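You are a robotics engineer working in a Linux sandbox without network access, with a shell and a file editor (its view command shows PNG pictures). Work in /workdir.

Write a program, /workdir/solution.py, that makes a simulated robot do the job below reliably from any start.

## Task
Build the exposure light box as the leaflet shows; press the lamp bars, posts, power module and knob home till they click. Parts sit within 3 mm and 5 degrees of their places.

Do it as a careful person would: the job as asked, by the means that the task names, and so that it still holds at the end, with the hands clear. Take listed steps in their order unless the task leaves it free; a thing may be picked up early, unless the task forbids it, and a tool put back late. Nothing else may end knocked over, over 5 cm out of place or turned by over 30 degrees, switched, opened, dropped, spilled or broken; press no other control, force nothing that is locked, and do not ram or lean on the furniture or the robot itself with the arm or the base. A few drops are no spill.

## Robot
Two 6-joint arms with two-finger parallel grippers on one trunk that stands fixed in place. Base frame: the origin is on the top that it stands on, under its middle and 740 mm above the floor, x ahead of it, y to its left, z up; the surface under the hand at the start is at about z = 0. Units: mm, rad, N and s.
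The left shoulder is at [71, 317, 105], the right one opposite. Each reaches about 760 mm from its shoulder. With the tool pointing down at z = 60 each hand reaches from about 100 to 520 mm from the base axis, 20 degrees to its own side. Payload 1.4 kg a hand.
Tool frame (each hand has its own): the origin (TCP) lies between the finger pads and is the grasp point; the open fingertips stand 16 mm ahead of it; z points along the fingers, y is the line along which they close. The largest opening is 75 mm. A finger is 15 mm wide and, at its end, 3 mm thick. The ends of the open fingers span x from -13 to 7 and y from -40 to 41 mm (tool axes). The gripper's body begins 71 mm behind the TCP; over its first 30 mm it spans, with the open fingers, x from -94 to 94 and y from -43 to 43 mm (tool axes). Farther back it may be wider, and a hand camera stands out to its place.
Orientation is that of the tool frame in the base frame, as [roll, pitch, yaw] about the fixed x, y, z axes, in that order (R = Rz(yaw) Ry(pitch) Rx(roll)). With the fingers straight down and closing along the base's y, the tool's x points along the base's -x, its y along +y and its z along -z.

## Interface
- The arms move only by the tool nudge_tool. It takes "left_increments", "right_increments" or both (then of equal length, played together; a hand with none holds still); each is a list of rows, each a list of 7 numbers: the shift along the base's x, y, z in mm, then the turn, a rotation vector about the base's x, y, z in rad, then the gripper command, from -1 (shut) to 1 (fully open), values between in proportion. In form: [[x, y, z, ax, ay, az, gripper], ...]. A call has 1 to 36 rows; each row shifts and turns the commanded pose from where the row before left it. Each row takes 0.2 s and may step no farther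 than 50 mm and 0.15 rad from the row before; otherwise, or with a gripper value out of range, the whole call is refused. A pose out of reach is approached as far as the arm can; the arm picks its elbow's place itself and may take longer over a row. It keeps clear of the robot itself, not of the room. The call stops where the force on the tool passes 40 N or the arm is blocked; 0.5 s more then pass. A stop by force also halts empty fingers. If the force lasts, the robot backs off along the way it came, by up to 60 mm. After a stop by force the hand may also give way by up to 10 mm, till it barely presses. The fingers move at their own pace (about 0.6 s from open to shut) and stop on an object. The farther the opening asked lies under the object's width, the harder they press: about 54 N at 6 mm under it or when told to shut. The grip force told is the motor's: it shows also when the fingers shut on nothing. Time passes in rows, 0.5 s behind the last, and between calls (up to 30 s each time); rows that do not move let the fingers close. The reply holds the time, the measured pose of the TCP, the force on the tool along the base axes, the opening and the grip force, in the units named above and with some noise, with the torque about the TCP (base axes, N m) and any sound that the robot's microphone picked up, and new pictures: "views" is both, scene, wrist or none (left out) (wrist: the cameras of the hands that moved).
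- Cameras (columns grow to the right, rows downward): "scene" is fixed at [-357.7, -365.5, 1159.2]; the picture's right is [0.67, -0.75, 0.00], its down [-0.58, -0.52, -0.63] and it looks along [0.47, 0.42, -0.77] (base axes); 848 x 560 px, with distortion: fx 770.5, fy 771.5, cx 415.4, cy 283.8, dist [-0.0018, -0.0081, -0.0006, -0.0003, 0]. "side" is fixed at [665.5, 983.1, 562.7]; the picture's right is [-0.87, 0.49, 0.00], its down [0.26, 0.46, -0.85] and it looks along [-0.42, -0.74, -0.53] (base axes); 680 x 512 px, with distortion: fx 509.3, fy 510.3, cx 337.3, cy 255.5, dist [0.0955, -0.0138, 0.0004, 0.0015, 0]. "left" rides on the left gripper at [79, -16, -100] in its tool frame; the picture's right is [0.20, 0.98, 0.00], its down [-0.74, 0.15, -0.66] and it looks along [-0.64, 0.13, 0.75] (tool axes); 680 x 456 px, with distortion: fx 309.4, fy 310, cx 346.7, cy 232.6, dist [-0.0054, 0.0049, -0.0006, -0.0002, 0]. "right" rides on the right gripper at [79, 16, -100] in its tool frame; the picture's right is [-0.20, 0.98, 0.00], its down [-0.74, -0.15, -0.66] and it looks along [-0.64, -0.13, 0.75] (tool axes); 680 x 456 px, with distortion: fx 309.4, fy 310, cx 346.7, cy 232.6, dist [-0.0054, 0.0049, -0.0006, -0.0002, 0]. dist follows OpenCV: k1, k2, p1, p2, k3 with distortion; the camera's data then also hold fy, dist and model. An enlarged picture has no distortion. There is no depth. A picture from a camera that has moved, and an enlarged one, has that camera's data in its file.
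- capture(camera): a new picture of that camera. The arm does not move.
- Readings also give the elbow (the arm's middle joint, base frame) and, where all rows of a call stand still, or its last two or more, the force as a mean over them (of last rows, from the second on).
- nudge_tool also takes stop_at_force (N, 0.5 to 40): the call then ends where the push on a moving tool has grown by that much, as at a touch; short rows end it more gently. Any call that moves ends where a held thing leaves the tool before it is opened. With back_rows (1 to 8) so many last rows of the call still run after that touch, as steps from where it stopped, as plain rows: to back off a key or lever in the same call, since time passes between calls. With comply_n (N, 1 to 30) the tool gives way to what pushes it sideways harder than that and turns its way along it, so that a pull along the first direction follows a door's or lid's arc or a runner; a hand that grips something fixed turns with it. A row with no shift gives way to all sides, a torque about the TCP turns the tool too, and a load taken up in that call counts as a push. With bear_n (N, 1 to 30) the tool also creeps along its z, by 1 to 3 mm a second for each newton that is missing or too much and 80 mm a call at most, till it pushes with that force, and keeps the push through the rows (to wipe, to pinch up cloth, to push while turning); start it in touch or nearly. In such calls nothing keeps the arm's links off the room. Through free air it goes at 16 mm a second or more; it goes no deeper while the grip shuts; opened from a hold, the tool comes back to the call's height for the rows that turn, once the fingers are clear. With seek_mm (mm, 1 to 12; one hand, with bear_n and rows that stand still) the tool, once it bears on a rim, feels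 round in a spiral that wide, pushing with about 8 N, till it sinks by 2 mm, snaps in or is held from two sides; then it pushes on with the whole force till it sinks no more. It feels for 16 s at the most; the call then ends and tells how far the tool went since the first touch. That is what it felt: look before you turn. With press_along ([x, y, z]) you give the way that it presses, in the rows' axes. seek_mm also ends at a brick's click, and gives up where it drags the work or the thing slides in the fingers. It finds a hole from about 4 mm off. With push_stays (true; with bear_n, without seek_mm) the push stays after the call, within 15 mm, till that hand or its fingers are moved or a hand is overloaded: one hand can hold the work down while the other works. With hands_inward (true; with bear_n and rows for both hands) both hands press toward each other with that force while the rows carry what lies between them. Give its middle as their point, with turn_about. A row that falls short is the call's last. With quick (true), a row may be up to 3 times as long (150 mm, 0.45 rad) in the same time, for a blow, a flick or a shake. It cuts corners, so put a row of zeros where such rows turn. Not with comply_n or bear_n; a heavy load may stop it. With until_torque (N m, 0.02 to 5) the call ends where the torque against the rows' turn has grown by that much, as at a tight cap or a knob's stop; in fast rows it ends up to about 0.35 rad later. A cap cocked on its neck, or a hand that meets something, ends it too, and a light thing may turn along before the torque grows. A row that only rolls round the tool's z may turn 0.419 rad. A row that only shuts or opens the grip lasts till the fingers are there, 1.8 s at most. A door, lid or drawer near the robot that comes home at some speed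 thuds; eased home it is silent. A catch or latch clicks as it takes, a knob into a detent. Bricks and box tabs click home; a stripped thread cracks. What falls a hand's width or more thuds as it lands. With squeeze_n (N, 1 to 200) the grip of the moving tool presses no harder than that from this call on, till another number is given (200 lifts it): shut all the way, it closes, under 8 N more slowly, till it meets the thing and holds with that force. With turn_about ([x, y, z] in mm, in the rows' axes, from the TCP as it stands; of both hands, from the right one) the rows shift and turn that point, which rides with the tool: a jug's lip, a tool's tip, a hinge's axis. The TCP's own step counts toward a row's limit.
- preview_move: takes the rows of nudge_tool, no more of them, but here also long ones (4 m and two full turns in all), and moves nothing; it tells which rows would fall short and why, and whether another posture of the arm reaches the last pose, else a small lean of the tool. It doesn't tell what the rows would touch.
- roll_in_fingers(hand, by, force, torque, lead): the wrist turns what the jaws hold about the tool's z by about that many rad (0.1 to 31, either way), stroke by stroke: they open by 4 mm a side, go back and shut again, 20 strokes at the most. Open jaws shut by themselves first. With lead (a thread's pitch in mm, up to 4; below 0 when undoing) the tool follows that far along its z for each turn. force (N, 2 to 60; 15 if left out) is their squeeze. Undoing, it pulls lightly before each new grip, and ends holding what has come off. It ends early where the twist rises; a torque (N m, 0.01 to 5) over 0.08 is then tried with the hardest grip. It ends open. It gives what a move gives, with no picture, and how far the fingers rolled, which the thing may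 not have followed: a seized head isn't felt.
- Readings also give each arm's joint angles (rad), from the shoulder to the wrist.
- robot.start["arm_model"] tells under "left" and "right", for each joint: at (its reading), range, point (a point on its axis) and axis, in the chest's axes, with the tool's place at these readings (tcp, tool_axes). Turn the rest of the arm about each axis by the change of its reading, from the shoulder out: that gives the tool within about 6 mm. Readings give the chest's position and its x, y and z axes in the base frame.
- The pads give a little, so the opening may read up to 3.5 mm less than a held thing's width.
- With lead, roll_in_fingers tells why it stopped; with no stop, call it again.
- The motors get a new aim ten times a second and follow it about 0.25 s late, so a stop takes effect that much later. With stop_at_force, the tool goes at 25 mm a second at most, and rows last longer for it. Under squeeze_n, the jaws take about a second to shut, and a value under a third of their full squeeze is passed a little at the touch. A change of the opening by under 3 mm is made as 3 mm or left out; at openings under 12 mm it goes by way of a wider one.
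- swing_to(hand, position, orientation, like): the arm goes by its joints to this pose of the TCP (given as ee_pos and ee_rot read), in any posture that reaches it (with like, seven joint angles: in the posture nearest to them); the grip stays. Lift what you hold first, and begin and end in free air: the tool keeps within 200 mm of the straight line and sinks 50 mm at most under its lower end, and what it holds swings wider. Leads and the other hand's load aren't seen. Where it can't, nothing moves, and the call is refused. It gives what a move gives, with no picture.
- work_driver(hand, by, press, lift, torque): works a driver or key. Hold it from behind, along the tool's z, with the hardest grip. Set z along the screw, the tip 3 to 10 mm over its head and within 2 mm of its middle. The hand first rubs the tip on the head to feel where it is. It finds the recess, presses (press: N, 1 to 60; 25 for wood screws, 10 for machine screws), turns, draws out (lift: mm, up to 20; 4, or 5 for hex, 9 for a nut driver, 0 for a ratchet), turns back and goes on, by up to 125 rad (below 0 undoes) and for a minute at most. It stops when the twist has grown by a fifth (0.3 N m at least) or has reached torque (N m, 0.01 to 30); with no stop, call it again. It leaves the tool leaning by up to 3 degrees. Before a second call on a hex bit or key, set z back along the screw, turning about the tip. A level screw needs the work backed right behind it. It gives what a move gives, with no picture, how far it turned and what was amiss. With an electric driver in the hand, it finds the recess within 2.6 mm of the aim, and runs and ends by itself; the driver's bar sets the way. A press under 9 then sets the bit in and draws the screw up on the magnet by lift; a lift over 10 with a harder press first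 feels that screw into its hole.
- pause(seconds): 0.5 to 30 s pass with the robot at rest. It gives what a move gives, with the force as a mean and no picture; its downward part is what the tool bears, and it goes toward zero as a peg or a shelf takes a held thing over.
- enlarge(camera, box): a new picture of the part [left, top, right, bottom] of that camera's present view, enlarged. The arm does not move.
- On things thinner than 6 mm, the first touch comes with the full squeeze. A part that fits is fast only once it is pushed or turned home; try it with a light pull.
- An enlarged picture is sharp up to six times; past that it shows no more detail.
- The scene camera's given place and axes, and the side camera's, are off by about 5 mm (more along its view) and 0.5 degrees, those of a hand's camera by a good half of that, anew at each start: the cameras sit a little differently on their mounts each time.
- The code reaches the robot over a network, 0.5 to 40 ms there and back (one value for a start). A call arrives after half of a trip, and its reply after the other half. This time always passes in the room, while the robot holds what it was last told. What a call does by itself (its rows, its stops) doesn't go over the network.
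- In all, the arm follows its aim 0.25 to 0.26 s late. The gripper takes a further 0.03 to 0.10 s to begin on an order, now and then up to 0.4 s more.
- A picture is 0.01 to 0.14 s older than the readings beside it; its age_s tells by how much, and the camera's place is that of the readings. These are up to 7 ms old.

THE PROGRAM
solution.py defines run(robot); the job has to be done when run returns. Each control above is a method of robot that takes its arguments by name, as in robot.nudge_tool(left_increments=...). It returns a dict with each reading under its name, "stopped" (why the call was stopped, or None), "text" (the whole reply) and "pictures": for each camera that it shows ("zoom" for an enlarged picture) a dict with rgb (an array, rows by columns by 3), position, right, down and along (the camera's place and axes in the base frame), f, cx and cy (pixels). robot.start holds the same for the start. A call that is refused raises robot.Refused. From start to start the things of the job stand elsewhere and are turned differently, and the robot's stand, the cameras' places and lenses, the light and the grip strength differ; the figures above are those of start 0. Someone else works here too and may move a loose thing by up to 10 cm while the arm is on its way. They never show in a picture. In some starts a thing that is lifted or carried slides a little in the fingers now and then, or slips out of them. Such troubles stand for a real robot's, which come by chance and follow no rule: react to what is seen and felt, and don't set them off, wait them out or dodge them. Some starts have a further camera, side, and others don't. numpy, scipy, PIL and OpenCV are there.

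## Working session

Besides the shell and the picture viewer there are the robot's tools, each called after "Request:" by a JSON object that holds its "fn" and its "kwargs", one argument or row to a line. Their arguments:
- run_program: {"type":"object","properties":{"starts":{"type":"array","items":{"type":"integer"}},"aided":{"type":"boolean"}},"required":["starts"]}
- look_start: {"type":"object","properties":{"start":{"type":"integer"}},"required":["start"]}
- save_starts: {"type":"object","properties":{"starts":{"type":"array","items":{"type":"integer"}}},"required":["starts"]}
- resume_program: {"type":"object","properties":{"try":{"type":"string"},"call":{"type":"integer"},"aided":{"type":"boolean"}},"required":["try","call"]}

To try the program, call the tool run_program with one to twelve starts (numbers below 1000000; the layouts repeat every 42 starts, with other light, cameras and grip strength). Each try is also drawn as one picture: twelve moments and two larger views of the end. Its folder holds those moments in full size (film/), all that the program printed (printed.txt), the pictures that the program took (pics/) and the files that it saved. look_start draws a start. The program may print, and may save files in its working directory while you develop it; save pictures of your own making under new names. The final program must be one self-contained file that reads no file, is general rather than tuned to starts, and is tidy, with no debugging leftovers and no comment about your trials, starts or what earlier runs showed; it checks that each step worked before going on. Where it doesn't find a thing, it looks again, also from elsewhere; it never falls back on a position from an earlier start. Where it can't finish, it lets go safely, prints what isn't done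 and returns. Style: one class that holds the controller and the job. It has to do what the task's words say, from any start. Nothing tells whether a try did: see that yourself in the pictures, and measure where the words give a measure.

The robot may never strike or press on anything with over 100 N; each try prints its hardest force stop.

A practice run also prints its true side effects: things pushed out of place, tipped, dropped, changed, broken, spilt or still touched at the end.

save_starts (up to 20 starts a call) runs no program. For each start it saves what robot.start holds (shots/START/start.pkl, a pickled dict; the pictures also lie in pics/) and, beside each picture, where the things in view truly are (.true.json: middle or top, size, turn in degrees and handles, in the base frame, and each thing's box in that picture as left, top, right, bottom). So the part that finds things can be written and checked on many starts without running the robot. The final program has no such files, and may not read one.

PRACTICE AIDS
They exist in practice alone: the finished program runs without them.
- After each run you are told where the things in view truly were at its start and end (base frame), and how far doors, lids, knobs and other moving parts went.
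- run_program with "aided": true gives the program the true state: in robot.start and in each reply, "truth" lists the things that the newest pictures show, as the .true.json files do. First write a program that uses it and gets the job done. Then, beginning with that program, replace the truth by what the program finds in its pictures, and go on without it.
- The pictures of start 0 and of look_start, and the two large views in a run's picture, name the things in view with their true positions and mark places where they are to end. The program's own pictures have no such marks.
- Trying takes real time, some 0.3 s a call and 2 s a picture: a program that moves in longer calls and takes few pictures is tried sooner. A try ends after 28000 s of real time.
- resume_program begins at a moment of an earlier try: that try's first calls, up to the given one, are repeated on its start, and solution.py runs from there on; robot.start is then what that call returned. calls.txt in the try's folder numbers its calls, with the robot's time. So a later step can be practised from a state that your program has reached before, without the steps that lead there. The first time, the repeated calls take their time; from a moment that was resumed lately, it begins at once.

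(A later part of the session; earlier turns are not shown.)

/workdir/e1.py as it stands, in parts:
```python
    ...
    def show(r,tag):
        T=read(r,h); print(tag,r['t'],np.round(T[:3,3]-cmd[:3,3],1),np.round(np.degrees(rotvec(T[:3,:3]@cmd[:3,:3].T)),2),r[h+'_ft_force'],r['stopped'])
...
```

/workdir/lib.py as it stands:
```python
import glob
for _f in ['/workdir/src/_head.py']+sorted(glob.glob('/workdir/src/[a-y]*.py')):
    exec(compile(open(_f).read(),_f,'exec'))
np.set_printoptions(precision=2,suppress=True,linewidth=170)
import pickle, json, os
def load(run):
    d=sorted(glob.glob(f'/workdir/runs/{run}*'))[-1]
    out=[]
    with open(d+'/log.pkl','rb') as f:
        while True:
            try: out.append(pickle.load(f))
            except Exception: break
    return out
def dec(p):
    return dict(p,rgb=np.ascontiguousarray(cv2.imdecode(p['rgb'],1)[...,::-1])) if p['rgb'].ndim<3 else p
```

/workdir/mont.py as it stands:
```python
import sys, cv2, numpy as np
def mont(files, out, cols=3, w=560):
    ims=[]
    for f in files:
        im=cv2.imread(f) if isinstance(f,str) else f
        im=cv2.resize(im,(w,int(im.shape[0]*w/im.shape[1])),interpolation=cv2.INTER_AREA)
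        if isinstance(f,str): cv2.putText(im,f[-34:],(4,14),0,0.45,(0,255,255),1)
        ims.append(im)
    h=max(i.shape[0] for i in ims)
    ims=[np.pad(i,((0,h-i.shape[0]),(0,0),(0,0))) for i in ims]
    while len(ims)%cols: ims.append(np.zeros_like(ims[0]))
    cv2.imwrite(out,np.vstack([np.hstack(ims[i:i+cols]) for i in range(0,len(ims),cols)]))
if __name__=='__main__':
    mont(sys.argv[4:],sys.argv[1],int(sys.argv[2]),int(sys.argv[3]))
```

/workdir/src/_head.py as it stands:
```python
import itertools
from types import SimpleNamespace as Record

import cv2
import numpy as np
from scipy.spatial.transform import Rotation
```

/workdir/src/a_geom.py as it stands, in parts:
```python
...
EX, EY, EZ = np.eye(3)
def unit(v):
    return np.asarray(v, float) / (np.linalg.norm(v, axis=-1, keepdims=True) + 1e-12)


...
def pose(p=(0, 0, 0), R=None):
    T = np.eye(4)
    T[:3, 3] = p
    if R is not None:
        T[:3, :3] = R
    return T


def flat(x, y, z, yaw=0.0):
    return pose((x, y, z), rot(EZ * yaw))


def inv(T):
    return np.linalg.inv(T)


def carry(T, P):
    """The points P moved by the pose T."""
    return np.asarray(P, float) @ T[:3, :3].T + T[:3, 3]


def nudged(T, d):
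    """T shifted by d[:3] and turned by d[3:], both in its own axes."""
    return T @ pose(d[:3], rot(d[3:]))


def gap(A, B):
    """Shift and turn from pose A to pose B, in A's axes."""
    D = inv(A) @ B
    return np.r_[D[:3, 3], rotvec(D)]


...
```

Request:
{"fn": "run_program", "kwargs": {
  "starts": [0],
  "aided": true
}}

```text
start 0: the program ran to its end; ended at 136 s after 70 calls; force stops 0; side effects: none; picture: runs/004_start0/film.png
truly, at the start (base frame, mm): short wall middle [350.0, 527.0, 41.0], turned -103.0 degrees; short wall middle [383.0, 519.0, 41.0], turned -103.0 degrees; long wall middle [416.0, 512.0, 41.0], turned -103.0 degrees; long wall middle [449.0, 504.0, 41.0], turned -103.0 degrees; glass top middle [564.0, 477.0, 17.0], turned -103.0 degrees; pressure lid middle [458.0, -57.0, 28.0], turned -103.0 degrees; lamp bar middle [132.0, -9.0, 8.0], turned 121.0 degrees; lamp bar middle [273.0, -10.0, 17.0], turned -103.0 degrees; lamp bar middle [316.0, -19.0, 17.0], turned -103.0 degrees; lamp bar middle [273.0, -234.0, 13.0], turned 9.0 degrees; corner post middle [229.0, -148.0, 52.0], turned -103.0 degrees; corner post middle [283.0, -161.0, 52.0], turned -103.0 degrees; corner post middle [336.0, -173.0, 52.0], turned -103.0 degrees; corner post middle [390.0, -185.0, 52.0], turned -103.0 degrees; power module middle [313.0, 294.0, 21.0], turned -103.0 degrees; timer knob middle [153.0, 132.0, 10.0], turned 31.0 degrees
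truly, at the end (base frame, mm): short wall middle [350.0, 527.0, 41.0], turned -103.0 degrees; short wall middle [383.0, 519.0, 41.0], turned -103.0 degrees; long wall middle [416.0, 512.0, 41.0], turned -103.0 degrees; long wall middle [449.0, 504.0, 41.0], turned -103.0 degrees; glass top middle [564.0, 477.0, 17.0], turned -103.0 degrees; pressure lid middle [458.0, -57.0, 28.0], turned -103.0 degrees; lamp bar middle [132.0, -9.0, 8.0], turned 121.0 degrees; lamp bar middle [273.0, -10.0, 17.0], turned -103.0 degrees; lamp bar middle [316.0, -19.0, 17.0], turned -103.0 degrees; lamp bar middle [273.0, -234.0, 13.0], turned 9.0 degrees; corner post middle [229.0, -148.0, 52.0], turned -103.0 degrees; corner post middle [283.0, -161.0, 52.0], turned -103.0 degrees; corner post middle [336.0, -173.0, 52.0], turned -103.0 degrees; corner post middle [390.0, -185.0, 52.0], turned -103.0 degrees; power module middle [313.0, 294.0, 21.0], turned -103.0 degrees; timer knob middle [153.0, 132.0, 10.0], turned 31.0 degrees
 None
base 113.8 [-0.5 -0.  -0.1] [-0.26 -0.32 -0.31] [-0.9, -0.2, -0.3] None
ax0 1 114.5 [-0.3 -0.2  0.7] [-0.04  0.01 -0.19] [-1.0, 0.8, -0.7] None
ax0 1 115.2 [-0.1 -0.6  1. ] [-0.07 -0.09 -0.23] [-3.2, 1.1, -0.8] None
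ax0 1 116.0 [-0.3 -0.2  0.6] [-0.07 -0.09  0.  ] [-2.7, 0.3, -1.4] None
ax0 1 116.7 [ 0.  -1.1  0.5] [-0.07 -0.09 -0.11] [-1.8, 0.6, -0.7] None
ax0 1 117.4 [ 0.  -1.3  0.5] [-0.07 -0.09 -0.11] [-0.8, 0.6, 0.6] None
ax0 -1 118.1 [ 1.4 -1.1 -0.1] [-0.17 -0.01 -0.15] [1.4, 0.1, 1.1] None
ax0 -1 118.9 [ 0.2 -0.6 -1.5] [-0.07  0.31 -0.11] [2.5, -1.2, 1.1] None
ax0 -1 119.6 [ 0.7 -1.  -1.2] [-0.06  0.36 -0.21] [0.3, -1.1, 0.3] None
ax0 -1 120.3 [ 0.7 -0.2 -1.9] [-0.06  0.36 -0.21] [1.4, 0.3, 0.6] None
ax0 -1 121.0 [ 0.3 -0.  -1. ] [-0.06  0.36 -0.21] [1.1, -1.0, 0.7] None
ax1 1 121.8 [ 0.5 -1.  -1.2] [-0.06  0.36 -0.21] [0.6, -0.2, -0.5] None
ax1 1 122.5 [ 0.2 -1.3 -0.5] [-0.06  0.36 -0.21] [0.1, -0.3, -0.3] None
ax1 1 123.2 [ 0.2 -1.9 -1.4] [-0.06  0.36 -0.21] [0.4, -1.4, -0.7] None
ax1 1 123.9 [ 0.2 -2.2 -1.4] [-0.03  0.47 -0.18] [1.1, -0.9, -0.6] None
ax1 1 124.7 [ 0.5 -1.5 -0.9] [-0.06  0.36 -0.15] [1.6, -0.9, 0.1] None
ax1 -1 125.4 [ 0.4 -1.6 -1. ] [-0.07  0.31 -0.17] [0.5, 0.0, 0.2] None
ax1 -1 126.1 [ 0.5  0.6 -0.9] [-0.07  0.31 -0.17] [1.4, -0.2, 0.2] None
ax1 -1 126.8 [-0.1  0.7 -1.1] [-0.07  0.31 -0.17] [1.2, -0.6, -0.2] None
ax1 -1 127.6 [-0.2  0.6 -1.1] [-0.1   0.2  -0.26] [-0.7, 0.2, 0.1] None
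ax1 -1 128.3 [ 0.1  0.9 -0.3] [-0.14  0.1  -0.18] [-0.8, 0.8, -0.1] None
ax2 1 129.0 [-0.2  0.6 -0.5] [-0.14  0.1  -0.18] [1.8, 0.3, 0.3] None
ax2 1 129.7 [ 0.3  0.5 -0.7] [-0.17 -0.01 -0.21] [-0.2, -0.1, 0.2] None
ax2 1 130.5 [ 0.6  0.1 -0.1] [-0.18 -0.06 -0.23] [-1.6, -0.2, 0.2] None
ax2 1 131.2 [ 0.2  0.2 -0.3] [-0.11 -0.02 -0.21] [1.0, 0.0, -0.4] None
ax2 1 131.9 [ 0.6 -0.   0.2] [-0.11 -0.02 -0.21] [-0.2, 0.7, -0.3] None
ax2 -1 132.6 [ 0.5 -0.1  0.6] [-0.11 -0.02 -0.21] [-0.4, -0.2, 0.3] None
ax2 -1 133.4 [ 0.1 -0.2  0.2] [-0.08  0.08 -0.18] [2.2, -0.1, 1.5] None
ax2 -1 134.1 [-0.2 -0.1  0.5] [-0.08  0.08 -0.18] [0.4, 0.2, 0.2] None
ax2 -1 134.8 [ 0.6 -0.7  1.6] [-0.11 -0.02 -0.21] [-0.2, -0.5, 0.6] None
ax2 -1 135.5 [ 0.  -0.5  0.8] [-0.08  0.08 -0.18] [0.0, 1.1, 0.8] None
taken ['stopped', 'text', 'taken', 'truth', 'pictures']
2.26 times; it has an f, cx and cy of its own
left hand would fall short: row 1 (row 1: joint 4 at its end (1 is at the shoulder); short by 248.0 mm and 0.0 rad; no clear posture reaches the last pose from here)
```

```bash
cd /workdir; ls runs/002*; head -c 5000 runs/002*/printed.txt
```

```text
ls: cannot access 'runs/002*': No such file or directory
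head: cannot open 'runs/002*/printed.txt' for reading: No such file or directory
```

```bash
cd /workdir; ls runs runs/004*; head -c 4000 runs/004*/printed.txt; python3 - <<'EOF'
from lib import *
L=load('004')
print([(l[1][:3],round(l[4],1)) for l in L])
EOF
python3 mont.py m1.png 3 600 $(ls runs/004*/pics/*left.png | sed -n '2p;4p;7p;10p;14p;20p;23p;26p;29p')
```

```text
runs:
001_start0
004_start0

runs/004_start0:
calls.txt
film
film.png
log.pkl
pics
printed.txt
solution.py
/workdir/runs/004_start0 True 2
zero 1.0 [-0.2  0.1  0. ] [ 0.   -0.    0.11] [0.0, 0.1, 0.8] None
zero 1.7 [-0.2  0.1  0. ] [ 0.   -0.    0.11] [0.6, 0.5, -0.1] None
zero 2.5 [-0.2  0.1  0. ] [ 0.   -0.    0.11] [0.2, 0.1, 0.2] None
t: 2.5
left_ee_pos: [214.0, 617.0, 111.6]
left_ee_rot: [3.131, -0.007, -3.136]
left_ft_force: [0.2, 0.1, 0.2]
left_mean force: [-0.07, -0.32, 0.16]
left_ft_torque: [-0.02, 0.01, -0.01]
left_opening: 75.1
left_finger_force: 0.0
left_joint angles: [-1.009, 0.389, 0.0, 1.41, 1.335, 1.581, -1.004]
left_elbow: [124.1, 401.9, 348.8]
right_ee_pos: [397.8, -296.8, 119.3]
right_ee_rot: [3.138, -0.03, -3.14]
right_ft_force: [0.7, 0.0, -0.7]
right_mean force: [0.18, 0.11, -0.12]
right_ft_torque: [-0.01, 0.02, -0.02]
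right_opening: 75.1
right_finger_force: 0.0
right_joint angles: [0.007, 0.461, 0.0, 1.285, 1.426, 1.567, 0.005]
right_elbow: [197.0, -298.9, 341.8]
left joints allow a turn about the tool's z of: [1.047, -3.142]
chest position: [-0.0, 0.1, 104.9]
chest axes: [[1.0, 0.0, 0.0], [0.0, 1.0, 0.0], [0.0, 0.0, 1.0]]
up 6.4 [-0.3 -0.4 -3. ] [-0.29  0.29 -0.39] [0.1, -0.8, -1.6] None
over 11.1 [-1.2  1.1  1.1] [-0.35 -0.06 -0.06] [-1.2, -1.0, -0.4] None
p1 13.3 [-0.6  0.2  2.2] [-0.45 -0.2   0.01] [1.4, -0.6, 0.6] None
p2 16.9 [-0.2 -0.6 -0.8] [ 0.31  0.36 -0.25] [-0.9, -0.8, -1.7] None
p3 18.8 [-1.3  0.1  0.9] [ 0.24 -0.35 -0.29] [-1.2, 0.5, -0.5] None
p4 22.6 [-1.1 -0.5  1.7] [0.12 0.1  0.21] [-1.6, -0.8, -0.1] None
p5 25.3 [ 0.7  1.  -1.9] [-0.35  0.11  0.35] [0.1, -0.1, -0.4] None
p6 28.9 [-0.1 -0.3  0.9] [-0.44 -0.12  0.1 ] [-0.8, 0.6, 0.3] None
p7 33.8 [ 0.2 -0.3 -0.1] [0.07 0.17 0.06] [1.1, 0.2, 0.4] None
p8 36.4 [0.3 1.6 0.6] [-0.3   0.26  0.02] [-1.7, 1.3, -0.6] None
p9 40.5 [ 0.9  0.1 -1.7] [ 0.23  0.22 -0.34] [-0.9, -0.2, 0.0] None
p10 44.1 [-1.   0.8  1.4] [-0.49 -0.07 -0.12] [0.6, -0.1, -0.6] None
p11 49.6 [ 0.2 -0.7  0.6] [ 0.41 -0.29 -0.43] [-1.6, -0.1, -0.9] None
p12 52.2 [ 0.1 -0.1  1.2] [-0.47 -0.11 -0.01] [-2.5, 0.6, -0.8] None
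p13 57.7 [ 0.2 -1.3  0.2] [-0.34 -0.02  0.12] [-2.1, 0.6, -1.4] None
p14 64.5 [-0.  -1.2 -0.7] [ 0.05  0.17 -0.09] [2.7, -0.3, 0.9] None
p15 68.2 [ 1.  -0.4 -0.4] [ 0.04 -0.05 -0.07] [1.2, 0.0, -0.1] None
p16 71.4 [-0.6 -1.2  0.6] [ 0.37 -0.28  0.21] [-0.1, -0.1, -0.4] None
p17 76.5 [-0.3  0.3 -0.6] [-0.16  0.44  0.07] [1.7, -0.5, 0.1] None
p18 77.7 [-0.2 -0.9  0.7] [-0.27 -0.17 -0.13] [-1.4, 1.4, -0.3] None
p19 81.2 [ 0.3 -1.  -1.4] [ 0.44 -0.16 -0.16] [0.3, 0.4, 1.0] None
p20 83.8 [ 0.9 -0.3  1.2] [ 0.54 -0.24 -0.18] [2.4, 0.4, 0.3] None
p21 89.1 [-0.7 -0.3  1.4] [-0.27  0.11  0.22] [-4.5, 1.3, -1.9] None
p22 93.2 [1.  0.4 0.2] [-0.08  0.1  -0.14] [3.5, -1.2, 0.9] None
p23 98.6 [-0.1 -2.8  1.5] [-0.14 -0.2  -0.3 ] [-0.4, 0.8, 0.5] None
p24 101.8 [-0.1  0.6  1. ] [-0.36  0.02 -0.16] [-2.8, 4.1, -1.3] None
p25 106.5 [ 0.6 -2.1 -1.3] [ 0.09 -0.13 -0.11] [2.6, 0.2, 0.9] None
p26 108.6 [-0.1 -0.8 -0.9] [0.02 0.15 0.09] [-1.4, -0.2, -0.6] None
base 113.8 [-0.5 -0.  -0.1] [-0.26 -0.32 -0.31] [-0.9, -0.2, -0.3] None
ax0 1 114.5 [-0.3 -0.2  0.7] [-0.04  0.01 -0.19] [-1.0, 0.8, -0.7] None
ax0 1 115.2 [-0.1 -0.6  1. ] [-0.07 -0.09 -0.23] [-3.2, 1.1, -0.8] None
ax0 1 116.0 [-0.3 -0.2  0.6] [-0.07 -0.09  0.  ] [-2.7, 0.3, -1.4] None
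ax0 1 116.7 [ 0.  -1.1  0.5] [-0.07 -0.09 -0.11] [-1.8, 0.6, -0.7] None
ax0 1 117.4 [ 0.  -1.3  0.5] [-0.07 -0.09 -0.11] [-0.8, 0.6, 0.6] None
ax0 -1 118.1 [ 1.4 -1.1 -0.1] [-0.17 -0.01 -0.15] [1.4, 0.1, 1.1] None
ax0 -1 118.9 [ 0.2 -0.6 -1.5] [-0.07  0.31 -0.11] [2.5, -1.2, 1.1] None
ax0 -1 119.6 [ 0.7 -1.  -1.2] [-0.06  0.36 -0.21] [0.3, -1.1, 0.3] None
ax0 -1 120.3 [ 0.7 -0.2 -1.9] [-0.06  0.36 -0.21] [1.4, 0.3, 0.6] None
ax0 -1 121.0 [ 0.3 -0.  -1. ] [-0.06  0.36 -0.21] [1.1, -1.0, 0.7] None
ax1 1 121.8 [ 0.5 -1.  -1.2] [-0.06  0.36 -0.21] [0.6, -0.2, -0.5] None
ax1 1 122.5 [ 0.2 -1.3 -0.5] [-0.06  0.36 -0.21] [0.1, -0.3, -0.3] None
ax1 1 123.2 [ 0.2 -1.9 -1.4] [-0.06  0.36 -0.21] [0.4, -1.4, -0.7] None
ax1 1 123.9 [ 0.2 -2.2 -1.4] [-0.03  0[('sta', 0), ('enl', 0.7), ('enl', 0.5), ('enl', 0.5), ('enl', 0.5), ('enl', 0.4), ('nud', 0.4), ('nud', 0.4), ('nud', 0.4), ('nud', 2.1), ('nud', 3.3), ('nud', 1.7), ('nud', 2.5), ('nud', 1.6), ('nud', 2.7), ('nud', 2.1), ('nud', 2.6), ('nud', 3.2), ('nud', 2.0), ('nud', 2.7), ('nud', 2.5), ('nud', 3.6), ('nud', 2.1), ('nud', 3.7), ('nud', 4.4), ('nud', 2.7), ('nud', 2.2), ('nud', 3.3), ('nud', 1.2), ('nud', 2.4), ('nud', 1.8), ('nud', 3.5), ('nud', 2.9), ('nud', 3.4), ('nud', 2.4), ('nud', 3.0), ('nud', 1.7), ('nud', 3.4), ('nud', 0.5), ('nud', 0.4), ('nud', 0.4), ('nud', 0.4), ('nud', 0.4), ('nud', 0.4), ('nud', 0.4), ('nud', 0.4), ('nud', 0.4), ('nud', 0.6), ('nud', 0.4), ('nud', 0.4), ('nud', 0.4), ('nud', 0.4), ('nud', 0.4), ('nud', 0.4), ('nud', 0.4), ('nud', 0.4), ('nud', 0.6), ('nud', 0.4), ('nud', 0.4), ('nud', 0.4), ('nud', 0.4), ('nud', 0.4), ('nud', 0.4), ('nud', 0.4), ('nud', 0.4), ('nud', 0.4), ('nud', 0.6), ('nud', 0.4), ('cap', 0.5), ('enl', 0.4), ('pre', 0.1)]
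```

View /workdir/m1.png

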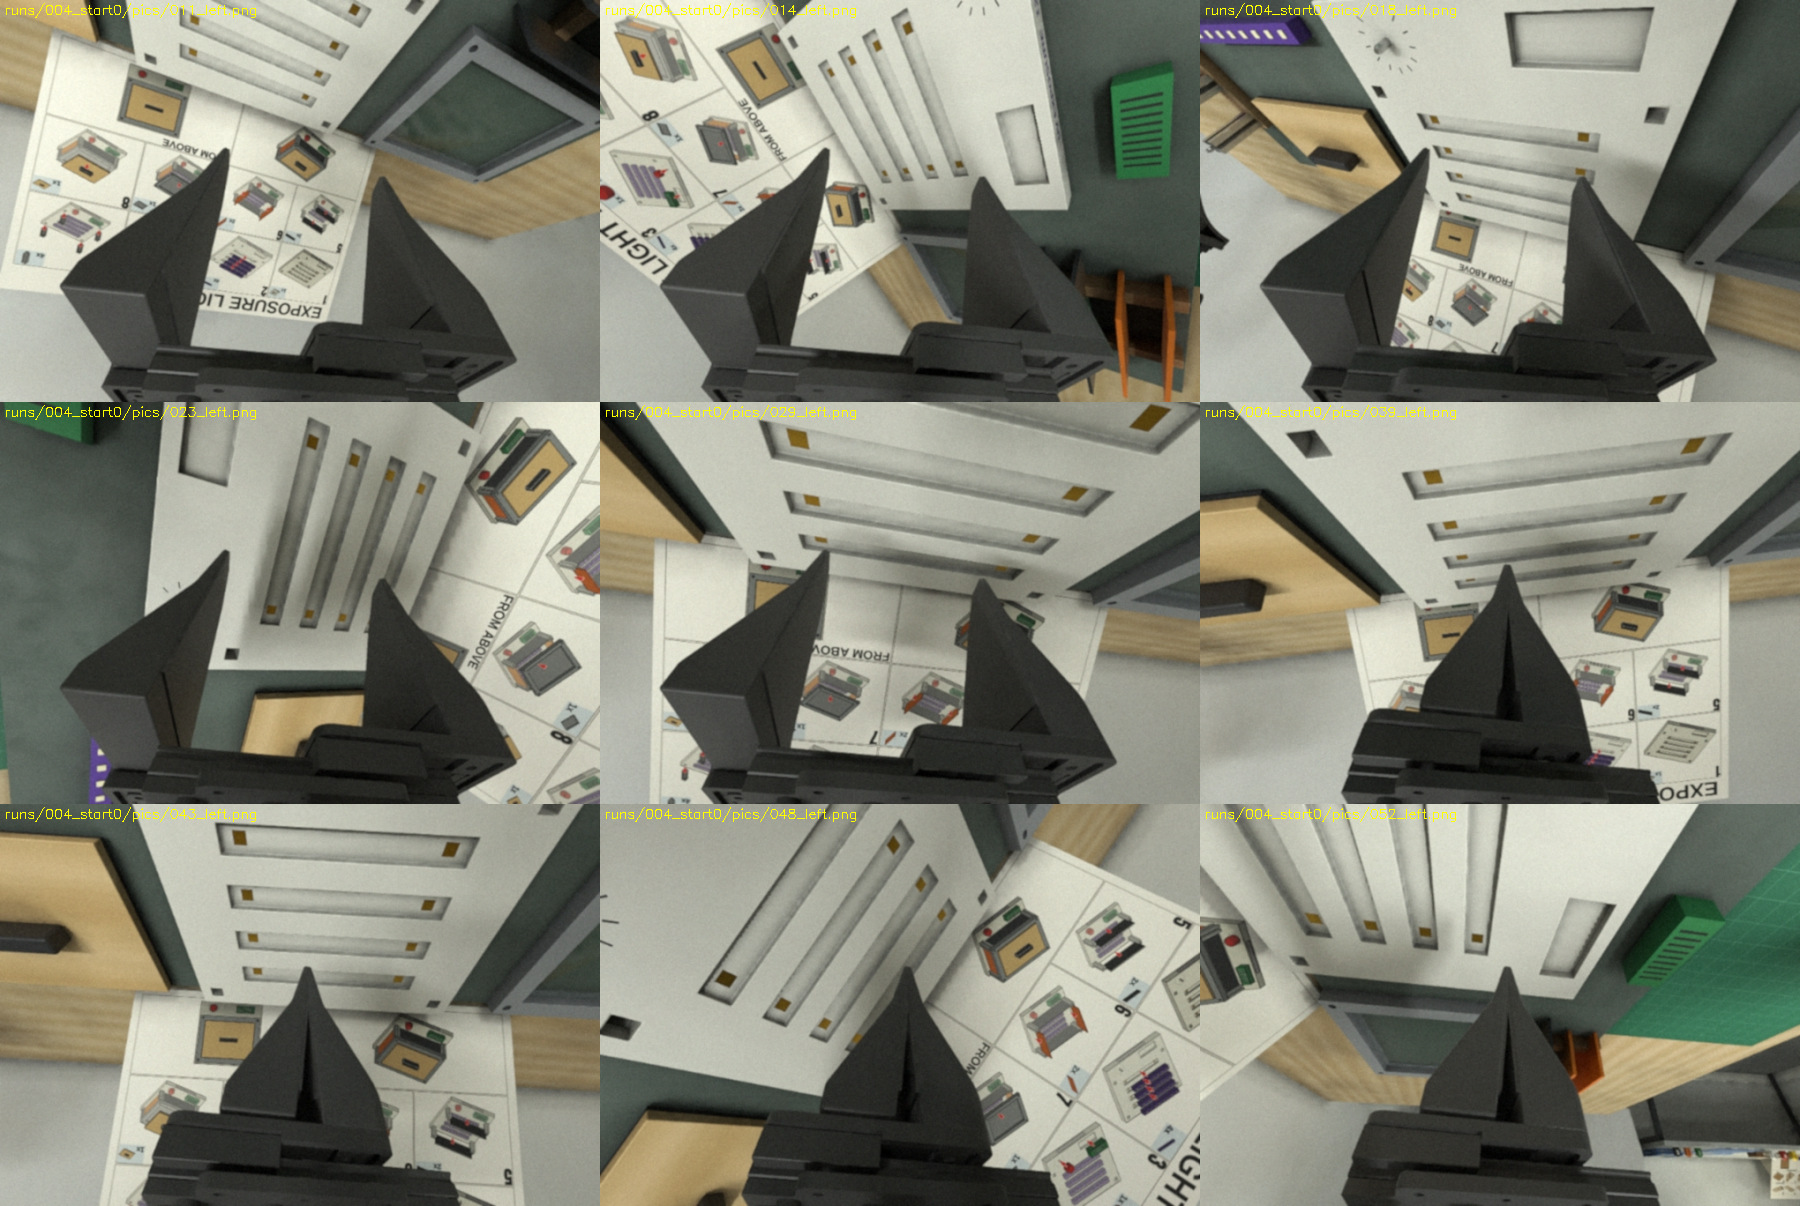

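```bash
cd /workdir; ls runs/004*/pics | head -20; python3 - <<'EOF'
from lib import *
L=load('004')
for i in (1,2,3,4,5,-2): print(L[i][2],{k:(v if k!='rgb' else dec(L[i][3]['pictures']['zoom'])['rgb'].shape) for k,v in L[i][3]['pictures']['zoom'].items() if k in('f','cx','cy','rgb','fy')})
c=dict(L[0][3]['pictures']['scene'])
# zoom of box [385,190,575,345]
k=565/155; c['f']=770.5*k; c['cx']=424+(415.4-480)*k; c['cy']=282.5+(283.8-267.5)*k
def back(u,v,z):
    d=np.array(c['along'])+np.array(c['right'])*(u-c['cx'])/c['f']+np.array(c['down'])*(v-c['cy'])/c['f']
    p=np.array(c['position']);return p+d*(z-p[2])/d[2]
pts=dict(c1=(103,221),c2=(450,41),c3=(736,302),c4=(377,514),h1=(216,186),h2=(446,67),h3=(696,296),h4=(459,435),s1a=(274,204),s1b=(297,191),s1c=(473,370),s1d=(450,383),s4a=(430,121),s4b=(453,109),s4c=(634,278),s4d=(611,291),m1=(149,246),m2=(193,223),m3=(273,305),m4=(228,329),k=(356,427))
P={k:back(*v,29) for k,v in pts.items()}
o=np.mean([P['h%d'%i] for i in (1,2,3,4)],0);print(o)
K=flat(o[0],o[1],0,np.radians(-103))
for k in P: print(k,carry(inv(K),P[k]))
for z in (5,9,13):print(z,carry(inv(K),back(376,539,z)))
for z in (23,25):print('pad',z,carry(inv(K),back(299,216,z)),carry(inv(K),back(449,366,z)))
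for t in json.load(open('shots/0/pics/000_scene.true.json'))['things']: print(t['name'],carry(inv(K),t['centre']))
EOF
```

```text
000_left.json
000_left.png
000_right.json
000_right.png
000_scene.json
000_scene.png
000_side.json
000_side.png
001_zoom.json
001_zoom.png
002_zoom.json
002_zoom.png
003_zoom.json
003_zoom.png
004_zoom.json
004_zoom.png
005_zoom.json
005_zoom.png
011_left.json
011_left.png
{'camera': 'scene', 'box': [385, 195, 527, 289]} {'f': 4600.7, 'cx': 181.5, 'cy': 531.7, 'rgb': (565, 848, 3)}
{'camera': 'scene', 'box': [435, 195, 577, 289]} {'f': 4600.7, 'cx': -117.3, 'cy': 531.7, 'rgb': (565, 848, 3)}
{'camera': 'scene', 'box': [385, 250, 527, 344]} {'f': 4600.7, 'cx': 181.5, 'cy': 203.6, 'rgb': (565, 848, 3)}
{'camera': 'scene', 'box': [435, 250, 577, 344]} {'f': 4600.7, 'cx': -117.3, 'cy': 203.6, 'rgb': (565, 848, 3)}
{'camera': 'side', 'box': [140, 230, 310, 345]} {'f': 2065.2, 'cx': 790.4, 'cy': 127.6, 'rgb': (513, 680, 3)}
{'camera': 'left', 'box': [200, 100, 500, 300]} {'f': 700.1, 'cx': 332.3, 'cy': 301.2, 'rgb': (455, 680, 3)}
[480.74 195.17  29.  ]
c1 [-119.5 -145.3   29. ]
c2 [-119.63   93.9    29.  ]
c3 [120.02  95.28  29.  ]
c4 [ 120.2 -143.4   29. ]
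h1 [-105.22  -80.55   29.  ]
h2 [-104.57   79.01   29.  ]
h3 [104.77  80.83  29.  ]
h4 [105.02 -79.29  29.  ]
s1a [-76.31 -62.51  29.  ]
s1b [-76.8  -46.62  29.  ]
s1c [ 76.1 -46.9  29. ]
s1d [ 75.98 -61.97  29.  ]
s4a [-76.53  45.35  29.  ]
s4b [-76.42  61.61  29.  ]
s4c [76.4  62.32 29.  ]
s4d [76.28 46.42 29.  ]
m1 [ -90.42 -135.22   29.  ]
m2 [ -90.34 -106.42   29.  ]
m3 [ -18.81 -105.37   29.  ]
m4 [ -19.12 -134.3    29.  ]
k [  70.87 -118.86   29.  ]
5 [ 119.14 -141.65    5.  ]
9 [ 121.27 -143.55    9.  ]
13 [ 123.4  -145.46   13.  ]
pad 23 [-65.7  -53.27  23.  ] [ 63.33 -52.01  23.  ]
pad 25 [-64.29 -54.4   25.  ] [ 64.52 -53.13  25.  ]
short wall [-293.91 -202.03   41.  ]
short wall [-293.54 -168.08   41.  ]
long wall [-294.15 -134.35   41.  ]
long wall [-293.77 -100.39   41.  ]
glass top [-293.34   17.73   17.  ]
pressure lid [250.82  34.57  28.  ]
lamp bar [ 277.39 -293.87    8.  ]
lamp bar [ 246.64 -156.26   17.  ]
lamp bar [ 245.74 -112.34   17.  ]
lamp bar [ 464.9  -105.87   13.  ]
corner post [ 391.   -168.09   52.  ]
corner post [ 391.52 -112.55   52.  ]
corner post [391.29 -58.21  52.  ]
corner post [390.84  -2.89  52.  ]
power module [ -58.56 -185.67   21.  ]
timer knob [ 135.28 -305.13   10.  ]
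```

View /workdir/runs/004_start0/pics/003_zoom.png

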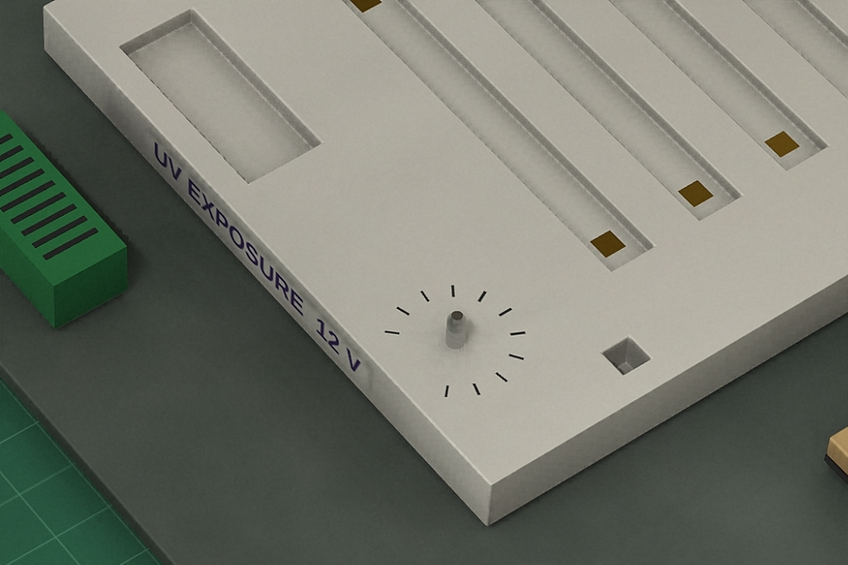

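```bash
cd /workdir; cat > src/b_shapes.py <<'EOF'
# ---------------------------------------------------------------- shapes

ANY, DARKER = np.zeros(3), -unit([1, 1, 1])


def edge(a, b, face, other, tone=ANY, step=3.0, trim=1.0, smooth=False):
    """Points along an edge between two faces; tone is the change of colour on leaving the first face."""
    a, b = np.array(a, float), np.array(b, float)
    length = np.linalg.norm(b - a)
    n = max(2, int(length / step + 0.25))
    along = unit(b - a)
    points = a + np.outer(trim + (np.arange(n) + 0.5) / n * (length - 2 * trim), along)
    return np.hstack([points, np.tile(np.r_[along, face, other, tone, smooth], (n, 1))])


def rim(x, y, z, dx, dy, wall=1, up=1, **how):
    """Edges of a level rectangle: a block's rim (wall 1), a pocket's (-1) or a printed patch's (0)."""
    corners = [np.array([x + i * dx / 2, y + j * dy / 2, z]) for i, j in ((-1, -1), (1, -1), (1, 1), (-1, 1))]
    edges = []
    for a, b in zip(corners, corners[1:] + corners[:1]):
        out = np.cross(unit(b - a), EZ)
        ends = (a, b) if (wall > 0) == (up > 0) else (b, a)
        edges.append(edge(*ends, EZ * up, out * wall, **how))
    return edges


def block(x, y, z0, z1, dx, dy, step=3.0, trim=1.0):
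    """The twelve edges of an upright block."""
    edges = rim(x, y, z1, dx, dy, step=step, trim=trim) + rim(x, y, z0, dx, dy, up=-1, step=step, trim=trim)
    for i, j in itertools.product((-1, 1), repeat=2):
        at = (x + i * dx / 2, y + j * dy / 2)
        edges.append(edge((*at, z0), (*at, z1), EX * i, EY * j, step=step, trim=trim))
    return edges


def ring(x, y, z, radius, wall=1, up=1, tone=ANY):
    a = np.linspace(0, 2 * np.pi, int(np.clip(radius * 4, 16, 48)), endpoint=False)
    out = np.c_[np.cos(a), np.sin(a), 0 * a]
    ones = np.ones((len(a), 1))
    return [np.hstack([(x, y, z) + out * radius, np.cross(EZ, out) * wall * up, ones * EZ * up, out * wall,
                       ones * tone, 0 * ones])]


def barrel(x, y, z0, z1, radius, step=2.0):
    """Lines up a cylinder's side, of which only those on its outline show."""
    n = 48
    out = lambda k: np.array([np.cos(2 * np.pi * k / n), np.sin(2 * np.pi * k / n), 0])
    return [edge((x, y, z0) + out(k) * radius, (x, y, z1) + out(k) * radius, out(k - 0.5), out(k + 0.5),
                 step=step, trim=0.5, smooth=True) for k in range(n)]


def solid(x, y, z0, z1, dx, dy):
    """An upright box as its middle and half sizes."""
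    return [x, y, (z0 + z1) / 2, dx / 2, dy / 2, (z1 - z0) / 2]


def shape(edges, boxes):
    e = np.vstack(edges)
    return Record(points=e[:, :3], along=e[:, 3:6], face=e[:, 6:9], other=e[:, 9:12], tone=e[:, 12:15],
                  smooth=e[:, 15] > 0, line=np.repeat(np.arange(len(edges)), [len(k) for k in edges]),
                  boxes=np.array(boxes, float).reshape(-1, 6))
EOF
cat > src/d_vision.py <<'EOF'
# ---------------------------------------------------------------- pictures


def shot_of(picture):
    """A picture with its camera's data and its colour gradients."""
    axes = np.array([picture[k] for k in ('right', 'down', 'along')], float).T
    image = cv2.GaussianBlur(np.asarray(picture['rgb'], np.float32), (0, 0), 0.8)
    dist = picture.get('dist')
    shot = Record(pose=pose(picture['position'], Rotation.from_matrix(axes).as_matrix()), image=image,
                  focal=np.array([picture['f'], picture.get('fy') or picture['f']]),
                  centre=np.array([picture['cx'], picture['cy']]) - 0.5,
                  dist=np.zeros(5) if dist is None else np.array(dist, float),
                  size=np.array(image.shape[1::-1]), hidden=np.zeros(image.shape[:2], np.uint8),
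                  gx=cv2.Sobel(image, cv2.CV_32F, 1, 0, scale=0.125), gy=cv2.Sobel(image, cv2.CV_32F, 0, 1, scale=0.125))
    shot.noise = max(0.35, float(np.percentile(np.linalg.norm(shot.gx[::3, ::3], axis=2), 40)))
    return shot


def project(shot, P):
    """Pixels of points in the camera's axes."""
    xy = P[..., :2] / np.maximum(P[..., 2:], 1.0)
    x, y = np.clip(xy[..., 0], -2, 2), np.clip(xy[..., 1], -2, 2)
    k1, k2, p1, p2, k3 = shot.dist
    r = np.minimum(x * x + y * y, 2.2)
    bend = np.stack([2 * p1 * x * y + p2 * (r + 2 * x * x), 2 * p2 * x * y + p1 * (r + 2 * y * y)], -1)
    return (xy * (1 + r * (k1 + r * (k2 + r * k3)))[..., None] + bend) * shot.focal + shot.centre


def sample(image, uv, mode=cv2.INTER_LINEAR):
    """The image's values at pixels uv (rows, columns, 2)."""
    return cv2.remap(image, np.ascontiguousarray(np.clip(uv, -9999, 9999), np.float32), None, mode)


def in_view(shot, P, border=4):
    """Which points, in the camera's axes, lie in the picture and aren't behind the robot."""
    uv = project(shot, P)
    ok = (P[..., 2] > 25) & (uv >= border).all(-1) & (uv < shot.size - border - 1).all(-1)
    px = np.where(ok[..., None], uv + 0.5, 0).astype(int)
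    return ok & (shot.hidden[px[..., 1], px[..., 0]] == 0)


def blocked(eye, P, bodies, shrink=0.25):
    """Which lines of sight from eye to the points P pass through bodies, given as (pose, boxes)."""
    hit = np.zeros(len(P), bool)
    for T, boxes in bodies:
        back = inv(T)
        o = carry(back, eye)
        d = carry(back, P) - o
        d = 1 / np.where(np.abs(d) < 1e-9, 1e-9, d)[:, None]
        mid, half = (boxes[:, :3] - o) * d, (boxes[:, 3:] - shrink) * np.abs(d)
        near, far = (mid - half).max(-1), (mid + half).min(-1)
        hit |= ((near < far) & (far > 0) & (near < 1)).any(-1)
    return hit


def showing(shot, form, T, bodies=()):
    """Indices of the edge points of a shape at pose T that the picture should show."""
    eye = shot.pose[:3, 3]
    sight = unit(carry(inv(T), eye) - form.points)
    a, b = (sight * form.face).sum(1), (sight * form.other).sum(1)
    outline = (a * b < 0) & ((np.maximum(a, b) > 0.03) | form.smooth)
    crease = (np.minimum(a, b) >= 0) & (np.maximum(a, b) > 0.15) & ~form.smooth
    ok = (outline | crease) & (np.abs((sight * form.along).sum(1)) < 0.97)
    ok &= in_view(shot, carry(inv(shot.pose) @ T, form.points))
    i = np.flatnonzero(ok)
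    return i[~blocked(eye, carry(T, form.points[i]), [(T, form.boxes), *bodies])]


def drawn(shot, form, index, T):
    """Pixels and picture normals of edge points, for the shape's pose T in the camera's axes."""
    P = carry(T, form.points[index])
    uv = project(shot, P)
    t = unit(project(shot, P + 0.2 * form.along[index] @ T[:3, :3].T) - uv)
    return uv, np.c_[-t[:, 1], t[:, 0]]


def match_edges(shot, form, index, T, reach):
    """For each edge point, the best picture edge within reach pixels across it: pixel, normal and weight."""
    uv, normal = drawn(shot, form, index, T)
    steps = np.arange(-np.ceil(reach) - 1, np.ceil(reach) + 2)
    at = uv[:, None] + steps[:, None] * normal[:, None]
    gx, gy = sample(shot.gx, at, cv2.INTER_CUBIC), sample(shot.gy, at, cv2.INTER_CUBIC)
    nx, ny = normal[:, :1, None], normal[:, 1:, None]
    across, along = gx * nx + gy * ny, gy * nx - gx * ny
    tone = form.tone[index]
    strength = np.where(tone.any(1)[:, None], (across * tone[:, None]).sum(2), np.linalg.norm(across, axis=2))
    clean = np.maximum(strength - 1.2 * np.linalg.norm(along, axis=2) - 1.2 * shot.noise, 0)
    clean = (clean / (clean + 4 * shot.noise + 2))[:, 1:-1]
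    low, mid, high = strength[:, :-2], strength[:, 1:-1], strength[:, 2:]
    clean *= (mid >= low) & (mid > high)
    k = (clean * np.exp(-0.7 * (steps[1:-1] / reach) ** 2)).argmax(1)
    i = np.arange(len(k))
    offset = steps[k + 1] + np.clip(0.5 * (high - low)[i, k] / np.maximum((2 * mid - low - high)[i, k], 1e-6), -1, 1)
    spacing = np.linalg.norm(np.diff(uv, axis=0), axis=1)
    spacing = np.minimum(np.r_[spacing, 9], np.r_[9, spacing])
    return uv + offset[:, None] * normal, normal, clean[i, k], np.minimum(spacing / 5, 1)


def fit_edges(views, spread, reaches, x=None):
    """Fits unknowns x, of the given spread about zero, so that shapes lie on the edges in pictures.

    A view is (shot, shape, index of showing points, function from x to the shape's pose in the camera's axes).
    Gives x, its covariance, and for each view the share of its points that found an edge.
    """
    spread = np.asarray(spread, float)
    prior = np.diag(spread ** -2) if spread.ndim == 1 else inv(spread)
    x = np.zeros(len(prior)) if x is None else np.array(x, float)
    used = [v for v in views if len(v[2]) > 1]
    information = prior
    for reach in reaches if used else ():
        found = [match_edges(shot, form, index, place(x), reach) for shot, form, index, place in used]
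        target, normal, quality, room = (np.concatenate(k) for k in zip(*found))

        def miss(x):
            uv = [project(shot, carry(place(x), form.points[index])) for shot, form, index, place in used]
            return ((np.vstack(uv) - target) * normal).sum(1)

        r = miss(x)
        J = np.stack([(miss(x + d) - r) / 1e-4 for d in np.eye(len(x)) * 1e-4], 1)
        step = np.zeros(len(x))
        for scale in np.geomspace(reach, max(0.5, reach / 6), 5):
            w = quality * room / (1 + ((r + J @ step) / scale) ** 2) ** 2 / max(1.0, reach / 3) ** 2
            information = J.T @ (J * w[:, None]) + prior
            step = -np.linalg.solve(information, J.T @ (w * r) + prior @ x)
        x = x + step
    return x, inv(information), [support(shot, form, index, place(x)) for shot, form, index, place in views]


def support(shot, form, index, T, slack=1.2):
    """The share of a shape's showing edges that the picture bears out."""
    if len(index) < 2:
        return 0.0
    target, _, quality, room = match_edges(shot, form, index, T, slack + 0.5)
    off = np.linalg.norm(target - drawn(shot, form, index, T)[0], axis=1)
    return float((np.minimum(quality * 4, 1) / (1 + (off / slack) ** 4) * room).sum() / (room.sum() + 1))
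EOF
cat >> lib.py <<'EOF'
def overlay(shot, items, scale=2, crop=None):
    im=np.clip(shot.image[...,::-1],0,255).astype(np.uint8).copy()
    im[shot.hidden>0]=(im[shot.hidden>0]*0.75+np.array([50,0,0])).astype(np.uint8)
    im=cv2.resize(im,None,fx=scale,fy=scale,interpolation=cv2.INTER_CUBIC)
    for k,(form,idx,T) in enumerate(items):
        if len(idx)<2: continue
        uv,n=drawn(shot,form,idx,T); t,_,q,_=match_edges(shot,form,idx,T,1.7)
        for p,tt,qq in zip(uv,t,q):
            c=(0,255,0) if qq>0.15 and np.linalg.norm(p-tt)<1.2 else (0,0,255)
            cv2.circle(im,tuple(int(round(v)) for v in ((p+.5)*scale-.5)*8),8,c,-1,cv2.LINE_AA,3)
    if crop is not None: im=im[int(crop[1]*scale):int(crop[3]*scale),int(crop[0]*scale):int(crop[2]*scale)]
    return im
def readT(r,h): return pose(r[h+'_ee_pos'],Rotation.from_euler('xyz',r[h+'_ee_rot']).as_matrix())
from mont import mont
def bundle(builder, p0, items, iters=4, reach=3, fixed=(), quiet=False):
    """items: list of [shot, T_cam_obj, bodies(in object frame)]"""
    p=dict(p0); names=[k for k in p if k not in fixed]
    for it in range(iters):
        form=builder(**p); dforms=[builder(**{**p,k:p[k]+1e-4}) for k in names]
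        H=np.eye(len(names))*1e-2; g=np.zeros(len(names))
        for item in items:
            shot,T,bodies=item; shot.pose=inv(T); idx=showing(shot,form,np.eye(4),bodies)
            if len(idx)<10: continue
            x,_,s=fit_edges([(shot,form,idx,lambda x:nudged(T,x))],[20]*3+[.1]*3,(reach,2)); T=item[1]=nudged(T,x)
            t,n,q,room=match_edges(shot,form,idx,T,reach)
            f=lambda F,TT:((project(shot,carry(TT,F.points[idx]))-t)*n).sum(1)
            r=f(form,T); w=q*room/(1+(r/(reach/2))**2)**2
            A=np.stack([(f(F,T)-r)/1e-4 for F in dforms],1); B=np.stack([(f(form,nudged(T,d))-r)/1e-4 for d in np.eye(6)*1e-4],1)
            A=A-B@np.linalg.solve(B.T@(B*w[:,None])+1e-6*np.eye(6),B.T@(A*w[:,None]))
            H+=A.T@(A*w[:,None]); g+=A.T@(w*r)
        d=-np.linalg.solve(H,g); sd=np.sqrt(np.diag(inv(H)))
        for k,dd in zip(names,d): p[k]+=dd
    if not quiet: print({k:f'{p[k]:.2f}+-{s:.2f}' for k,s in zip(names,sd)})
    return p
EOF
cat > t1.py <<'EOF'
from lib import *
def base(W=240,D=240,cy=-25,sl=152.5,sw=16.8,pitch=36,sd=5,px=64,pw=8,pd=8,hole=11.5,hx=105,hy=80,mx=-55,my=-120,ml=71.5,mw=29,kx=70,ky=-120,top=29,bot=9):
    e=rim(0,cy,top,W,D,tone=DARKER,step=4.1)
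    e=[e[0],e[1],e[3]]+[k for i,k in enumerate(rim(0,cy,bot,W,D,up=-1,step=8.1)) if i!=2]
    for k in (-1.5,-.5,.5,1.5):
        e+=rim(0,k*pitch,top,sl,sw,wall=-1,tone=DARKER,step=4)
        for s in (-1,1): e+=rim(s*px,k*pitch,top-sd,pw,pd,wall=0,tone=DARKER,step=1.5)
    for i in (-1,1):
        for j in (-1,1): e+=rim(i*hx,j*hy,top,hole,hole,wall=-1,tone=DARKER,step=2)
    e+=rim(mx,my,top,ml,mw,wall=-1,tone=DARKER)
    b=[solid(0,k*pitch,9,top,W,pitch-sw) for k in range(-2,3)]+[solid(s*98.2,cy,9,top,43.6,D) for s in (-1,1)]+[solid(0,cy,9,20,W,D)]
    return shape(e,b)
if __name__=='__main__':
  L=load('004'); K=flat(480.7,195.2,0,np.radians(-102.6)); B=base()
  # pixel convention
  a=shot_of(dec(L[-3][3]['pictures']['left'])); z=shot_of(dec(L[-2][3]['pictures']['zoom']))
  for a,z in ((a,z),(shot_of(dec(L[0][3]['pictures']['scene'])),shot_of(dec(L[3][3]['pictures']['zoom'])))):
    g=np.stack(np.meshgrid(np.arange(z.size[0]),np.arange(z.size[1])),-1); ray=np.dstack([(g-z.centre)/z.focal,np.ones(g.shape[:2])])*100
    w=sample(a.image,project(a,ray)); print('shift',cv2.findTransformECC(cv2.GaussianBlur(z.image.mean(2),(0,0),2),w.mean(2),np.eye(2,3,dtype=np.float32),cv2.MOTION_TRANSLATION)[1][:,2])
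  items=[];ims=[];obs=[];rng=np.random.default_rng(0)
  for l in L[1:37]:
    for k,p in l[3]['pictures'].items():
        s=shot_of(dec(p))
        if k=='left':
            dark=(s.image.max(2)<75)&(np.abs(s.image[...,1]-s.image[...,0])<5); dark[:165]=0
            s.hidden=cv2.dilate(cv2.morphologyEx(dark.astype(np.uint8),cv2.MORPH_OPEN,np.ones((9,9))),np.ones((25,25)))
        C0=s.pose.copy(); best=None
        for tr in range(14):
            sp=np.array([5]*3+[.04]*3) if k=='left' else np.array([3,3,3,.001,.001,.005])
            x0=rng.normal(size=6)*sp*(tr>0)
            if k=='left' and obs: x0=x0*.6+obs[-1][3]
            C=nudged(C0,x0)
            for rs in ((25,16,10),(6,3,2,2)):
                s.pose=C; idx=showing(s,B,K)
                x,cov,sup=fit_edges([(s,B,idx,lambda x:inv(nudged(C,x))@K)],[15]*3+[.06]*3,rs); C=nudged(C,x)
            if best is None or sup[0]>best[0]: best=(sup[0],C,idx,cov)
            if sup[0]>.75: break
        sup,C,idx,cov=best; s.pose=C
        print(l[0],k,round(sup,2),len(idx),gap(C0,C)[:3],np.degrees(gap(C0,C)[3:]),round(s.noise,2))
        if sup>.6:
            items.append([s,inv(C)@K,[]])
            if k=='left': obs.append([l[0],items[-1],C0,gap(C0,C)])
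        ims.append(overlay(s,[(B,idx,inv(C)@K)]))
  mont([ims[i] for i in (2,7,14,25)],'m1.png',2,900)
  import inspect
  p0={k:v.default for k,v in inspect.signature(base).parameters.items()}
  bundle(base,p0,items[:5],fixed=('kx','ky','top','hx','cy'))
  p=bundle(base,p0,items,fixed=('kx','ky','top','hx'))
  pickle.dump([(L[n][3]['left_joint angles'],readT(L[n][3],'left'),C0,inv(it[1])) for n,it,C0,_ in obs],open('obs0.pkl','wb'))
EOF
time python3 t1.py
```

```text
shift [0.11 0.63]
shift [0.27 0.59]
1 zoom 0.7 642 [ 3.52 16.27  1.89] [ 0.61 -0.15 -0.12] 0.57
2 zoom 0.66 572 [ 0.45 16.65  1.68] [ 0.61 -0.03 -0.21] 0.58
3 zoom 0.7 484 [ 1.12 12.04  3.  ] [ 0.45 -0.05 -0.13] 0.53
4 zoom 0.67 466 [-2.99 11.34  4.19] [ 0.41  0.12 -0.22] 0.54
5 zoom 0.79 861 [15.59 -4.55 13.02] [ 0.28 -0.31 -0.27] 0.78
10 left 0.88 482 [ 0.45 -8.5  -8.12] [-1.39 -0.16  0.08] 1.08
11 left 0.93 617 [-11.37  -4.79  -5.07] [-0.83  0.83 -0.01] 1.05
12 left 0.93 711 [11.02 -7.57 -6.63] [-1.17 -1.32  0.11] 1.11
13 left 0.88 560 [14.05 -5.91 -1.03] [-0.84 -1.34 -0.1 ] 1.05
14 left 0.9 489 [  7.51 -10.17  -7.13] [-1.24 -0.87  0.83] 1.06
15 left 0.95 573 [ -3.89 -11.49  -2.6 ] [-1.06  0.26  1.19] 1.0
16 left 0.86 397 [-10.08  -5.19  -4.04] [-0.78  0.87  0.07] 1.02
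17 left 0.9 581 [-13.93   7.04   2.  ] [0.55 0.97 1.2 ] 1.02
18 left 0.96 570 [-14.13   6.56   1.71] [0.3  1.18 0.59] 1.06
19 left 0.96 629 [ 2.03 -8.89 -8.88] [-1.39 -0.4   0.79] 1.07
20 left 0.9 425 [-13.45   2.55  -2.55] [-0.02  1.07  0.86] 1.09
21 left 0.51 485 [-33.97   2.86   3.25] [1.06 3.71 1.86] 1.07
22 left 0.79 417 [-3.81 -8.95 -8.58] [-1.58  0.26  0.51] 0.97
23 left 0.89 742 [-13.12   6.01   4.16] [0.35 1.09 1.05] 1.14
24 left 0.91 650 [ 2.14 -7.81 -7.15] [-1.19 -0.13  0.09] 1.07
25 left 0.92 616 [11.23 -4.93 -5.91] [-0.92 -1.03 -0.81] 1.07
26 left 0.91 608 [13.11 -8.17  1.24] [-1.02 -1.25  0.09] 1.04
27 left 0.93 430 [-7.39 -6.   -6.98] [-0.98  0.63  0.58] 0.91
28 left 0.91 574 [-6.72 -6.16 -6.76] [-1.23  0.45  0.59] 0.94
29 left 0.94 517 [  9.69 -11.63  -2.35] [-1.44 -1.2   0.1 ] 1.07
30 left 0.84 363 [17.53  2.54 -2.43] [-0.2  -1.76 -0.16] 1.02
31 left 0.89 615 [ -5.27 -10.05  -2.81] [-1.29  0.49  0.56] 0.92
32 left 0.95 643 [-0.91 -9.08 -8.05] [-1.43 -0.27  0.36] 1.01
33 left 0.91 550 [-13.68   3.91  -3.42] [-0.14  1.12  1.16] 1.12
34 left 0.86 464 [-13.12   2.06  -3.49] [-0.09  1.03  0.11] 1.08
35 left 0.95 641 [10.77 -6.96 -4.29] [-1.07 -1.15  0.18] 1.2
36 left 0.95 601 [ 1.14 -7.24 -8.76] [-1.48  0.03 -0.05] 1.02
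{'W': '239.84+-0.12', 'D': '238.95+-0.51', 'sl': '152.04+-0.12', 'sw': '17.74+-0.04', 'pitch': '35.86+-0.07', 'sd': '4.33+-0.04', 'px': '64.03+-0.05', 'pw': '8.13+-0.07', 'pd': '8.08+-0.07', 'hole': '10.97+-0.07', 'hy': '79.77+-0.16', 'mx': '-55.00+-0.10', 'my': '-119.55+-0.23', 'ml': '72.04+-0.13', 'mw': '29.43+-0.09', 'bot': '7.96+-0.09'}
{'W': '240.00+-0.09', 'D': '239.81+-8.94', 'cy': '-24.74+-4.47', 'sl': '151.82+-0.08', 'sw': '17.60+-0.02', 'pitch': '35.89+-0.02', 'sd': '4.38+-0.03', 'px': '63.95+-0.03', 'pw': '7.96+-0.05', 'pd': '7.96+-0.05', 'hole': '10.87+-0.05', 'hy': '79.82+-0.06', 'mx': '-54.89+-0.05', 'my': '-119.65+-0.07', 'ml': '71.83+-0.08', 'mw': '29.32+-0.04', 'bot': '8.02+-0.07'}
real	0m7.174s
user	0m6.781s
sys	0m0.650s
```

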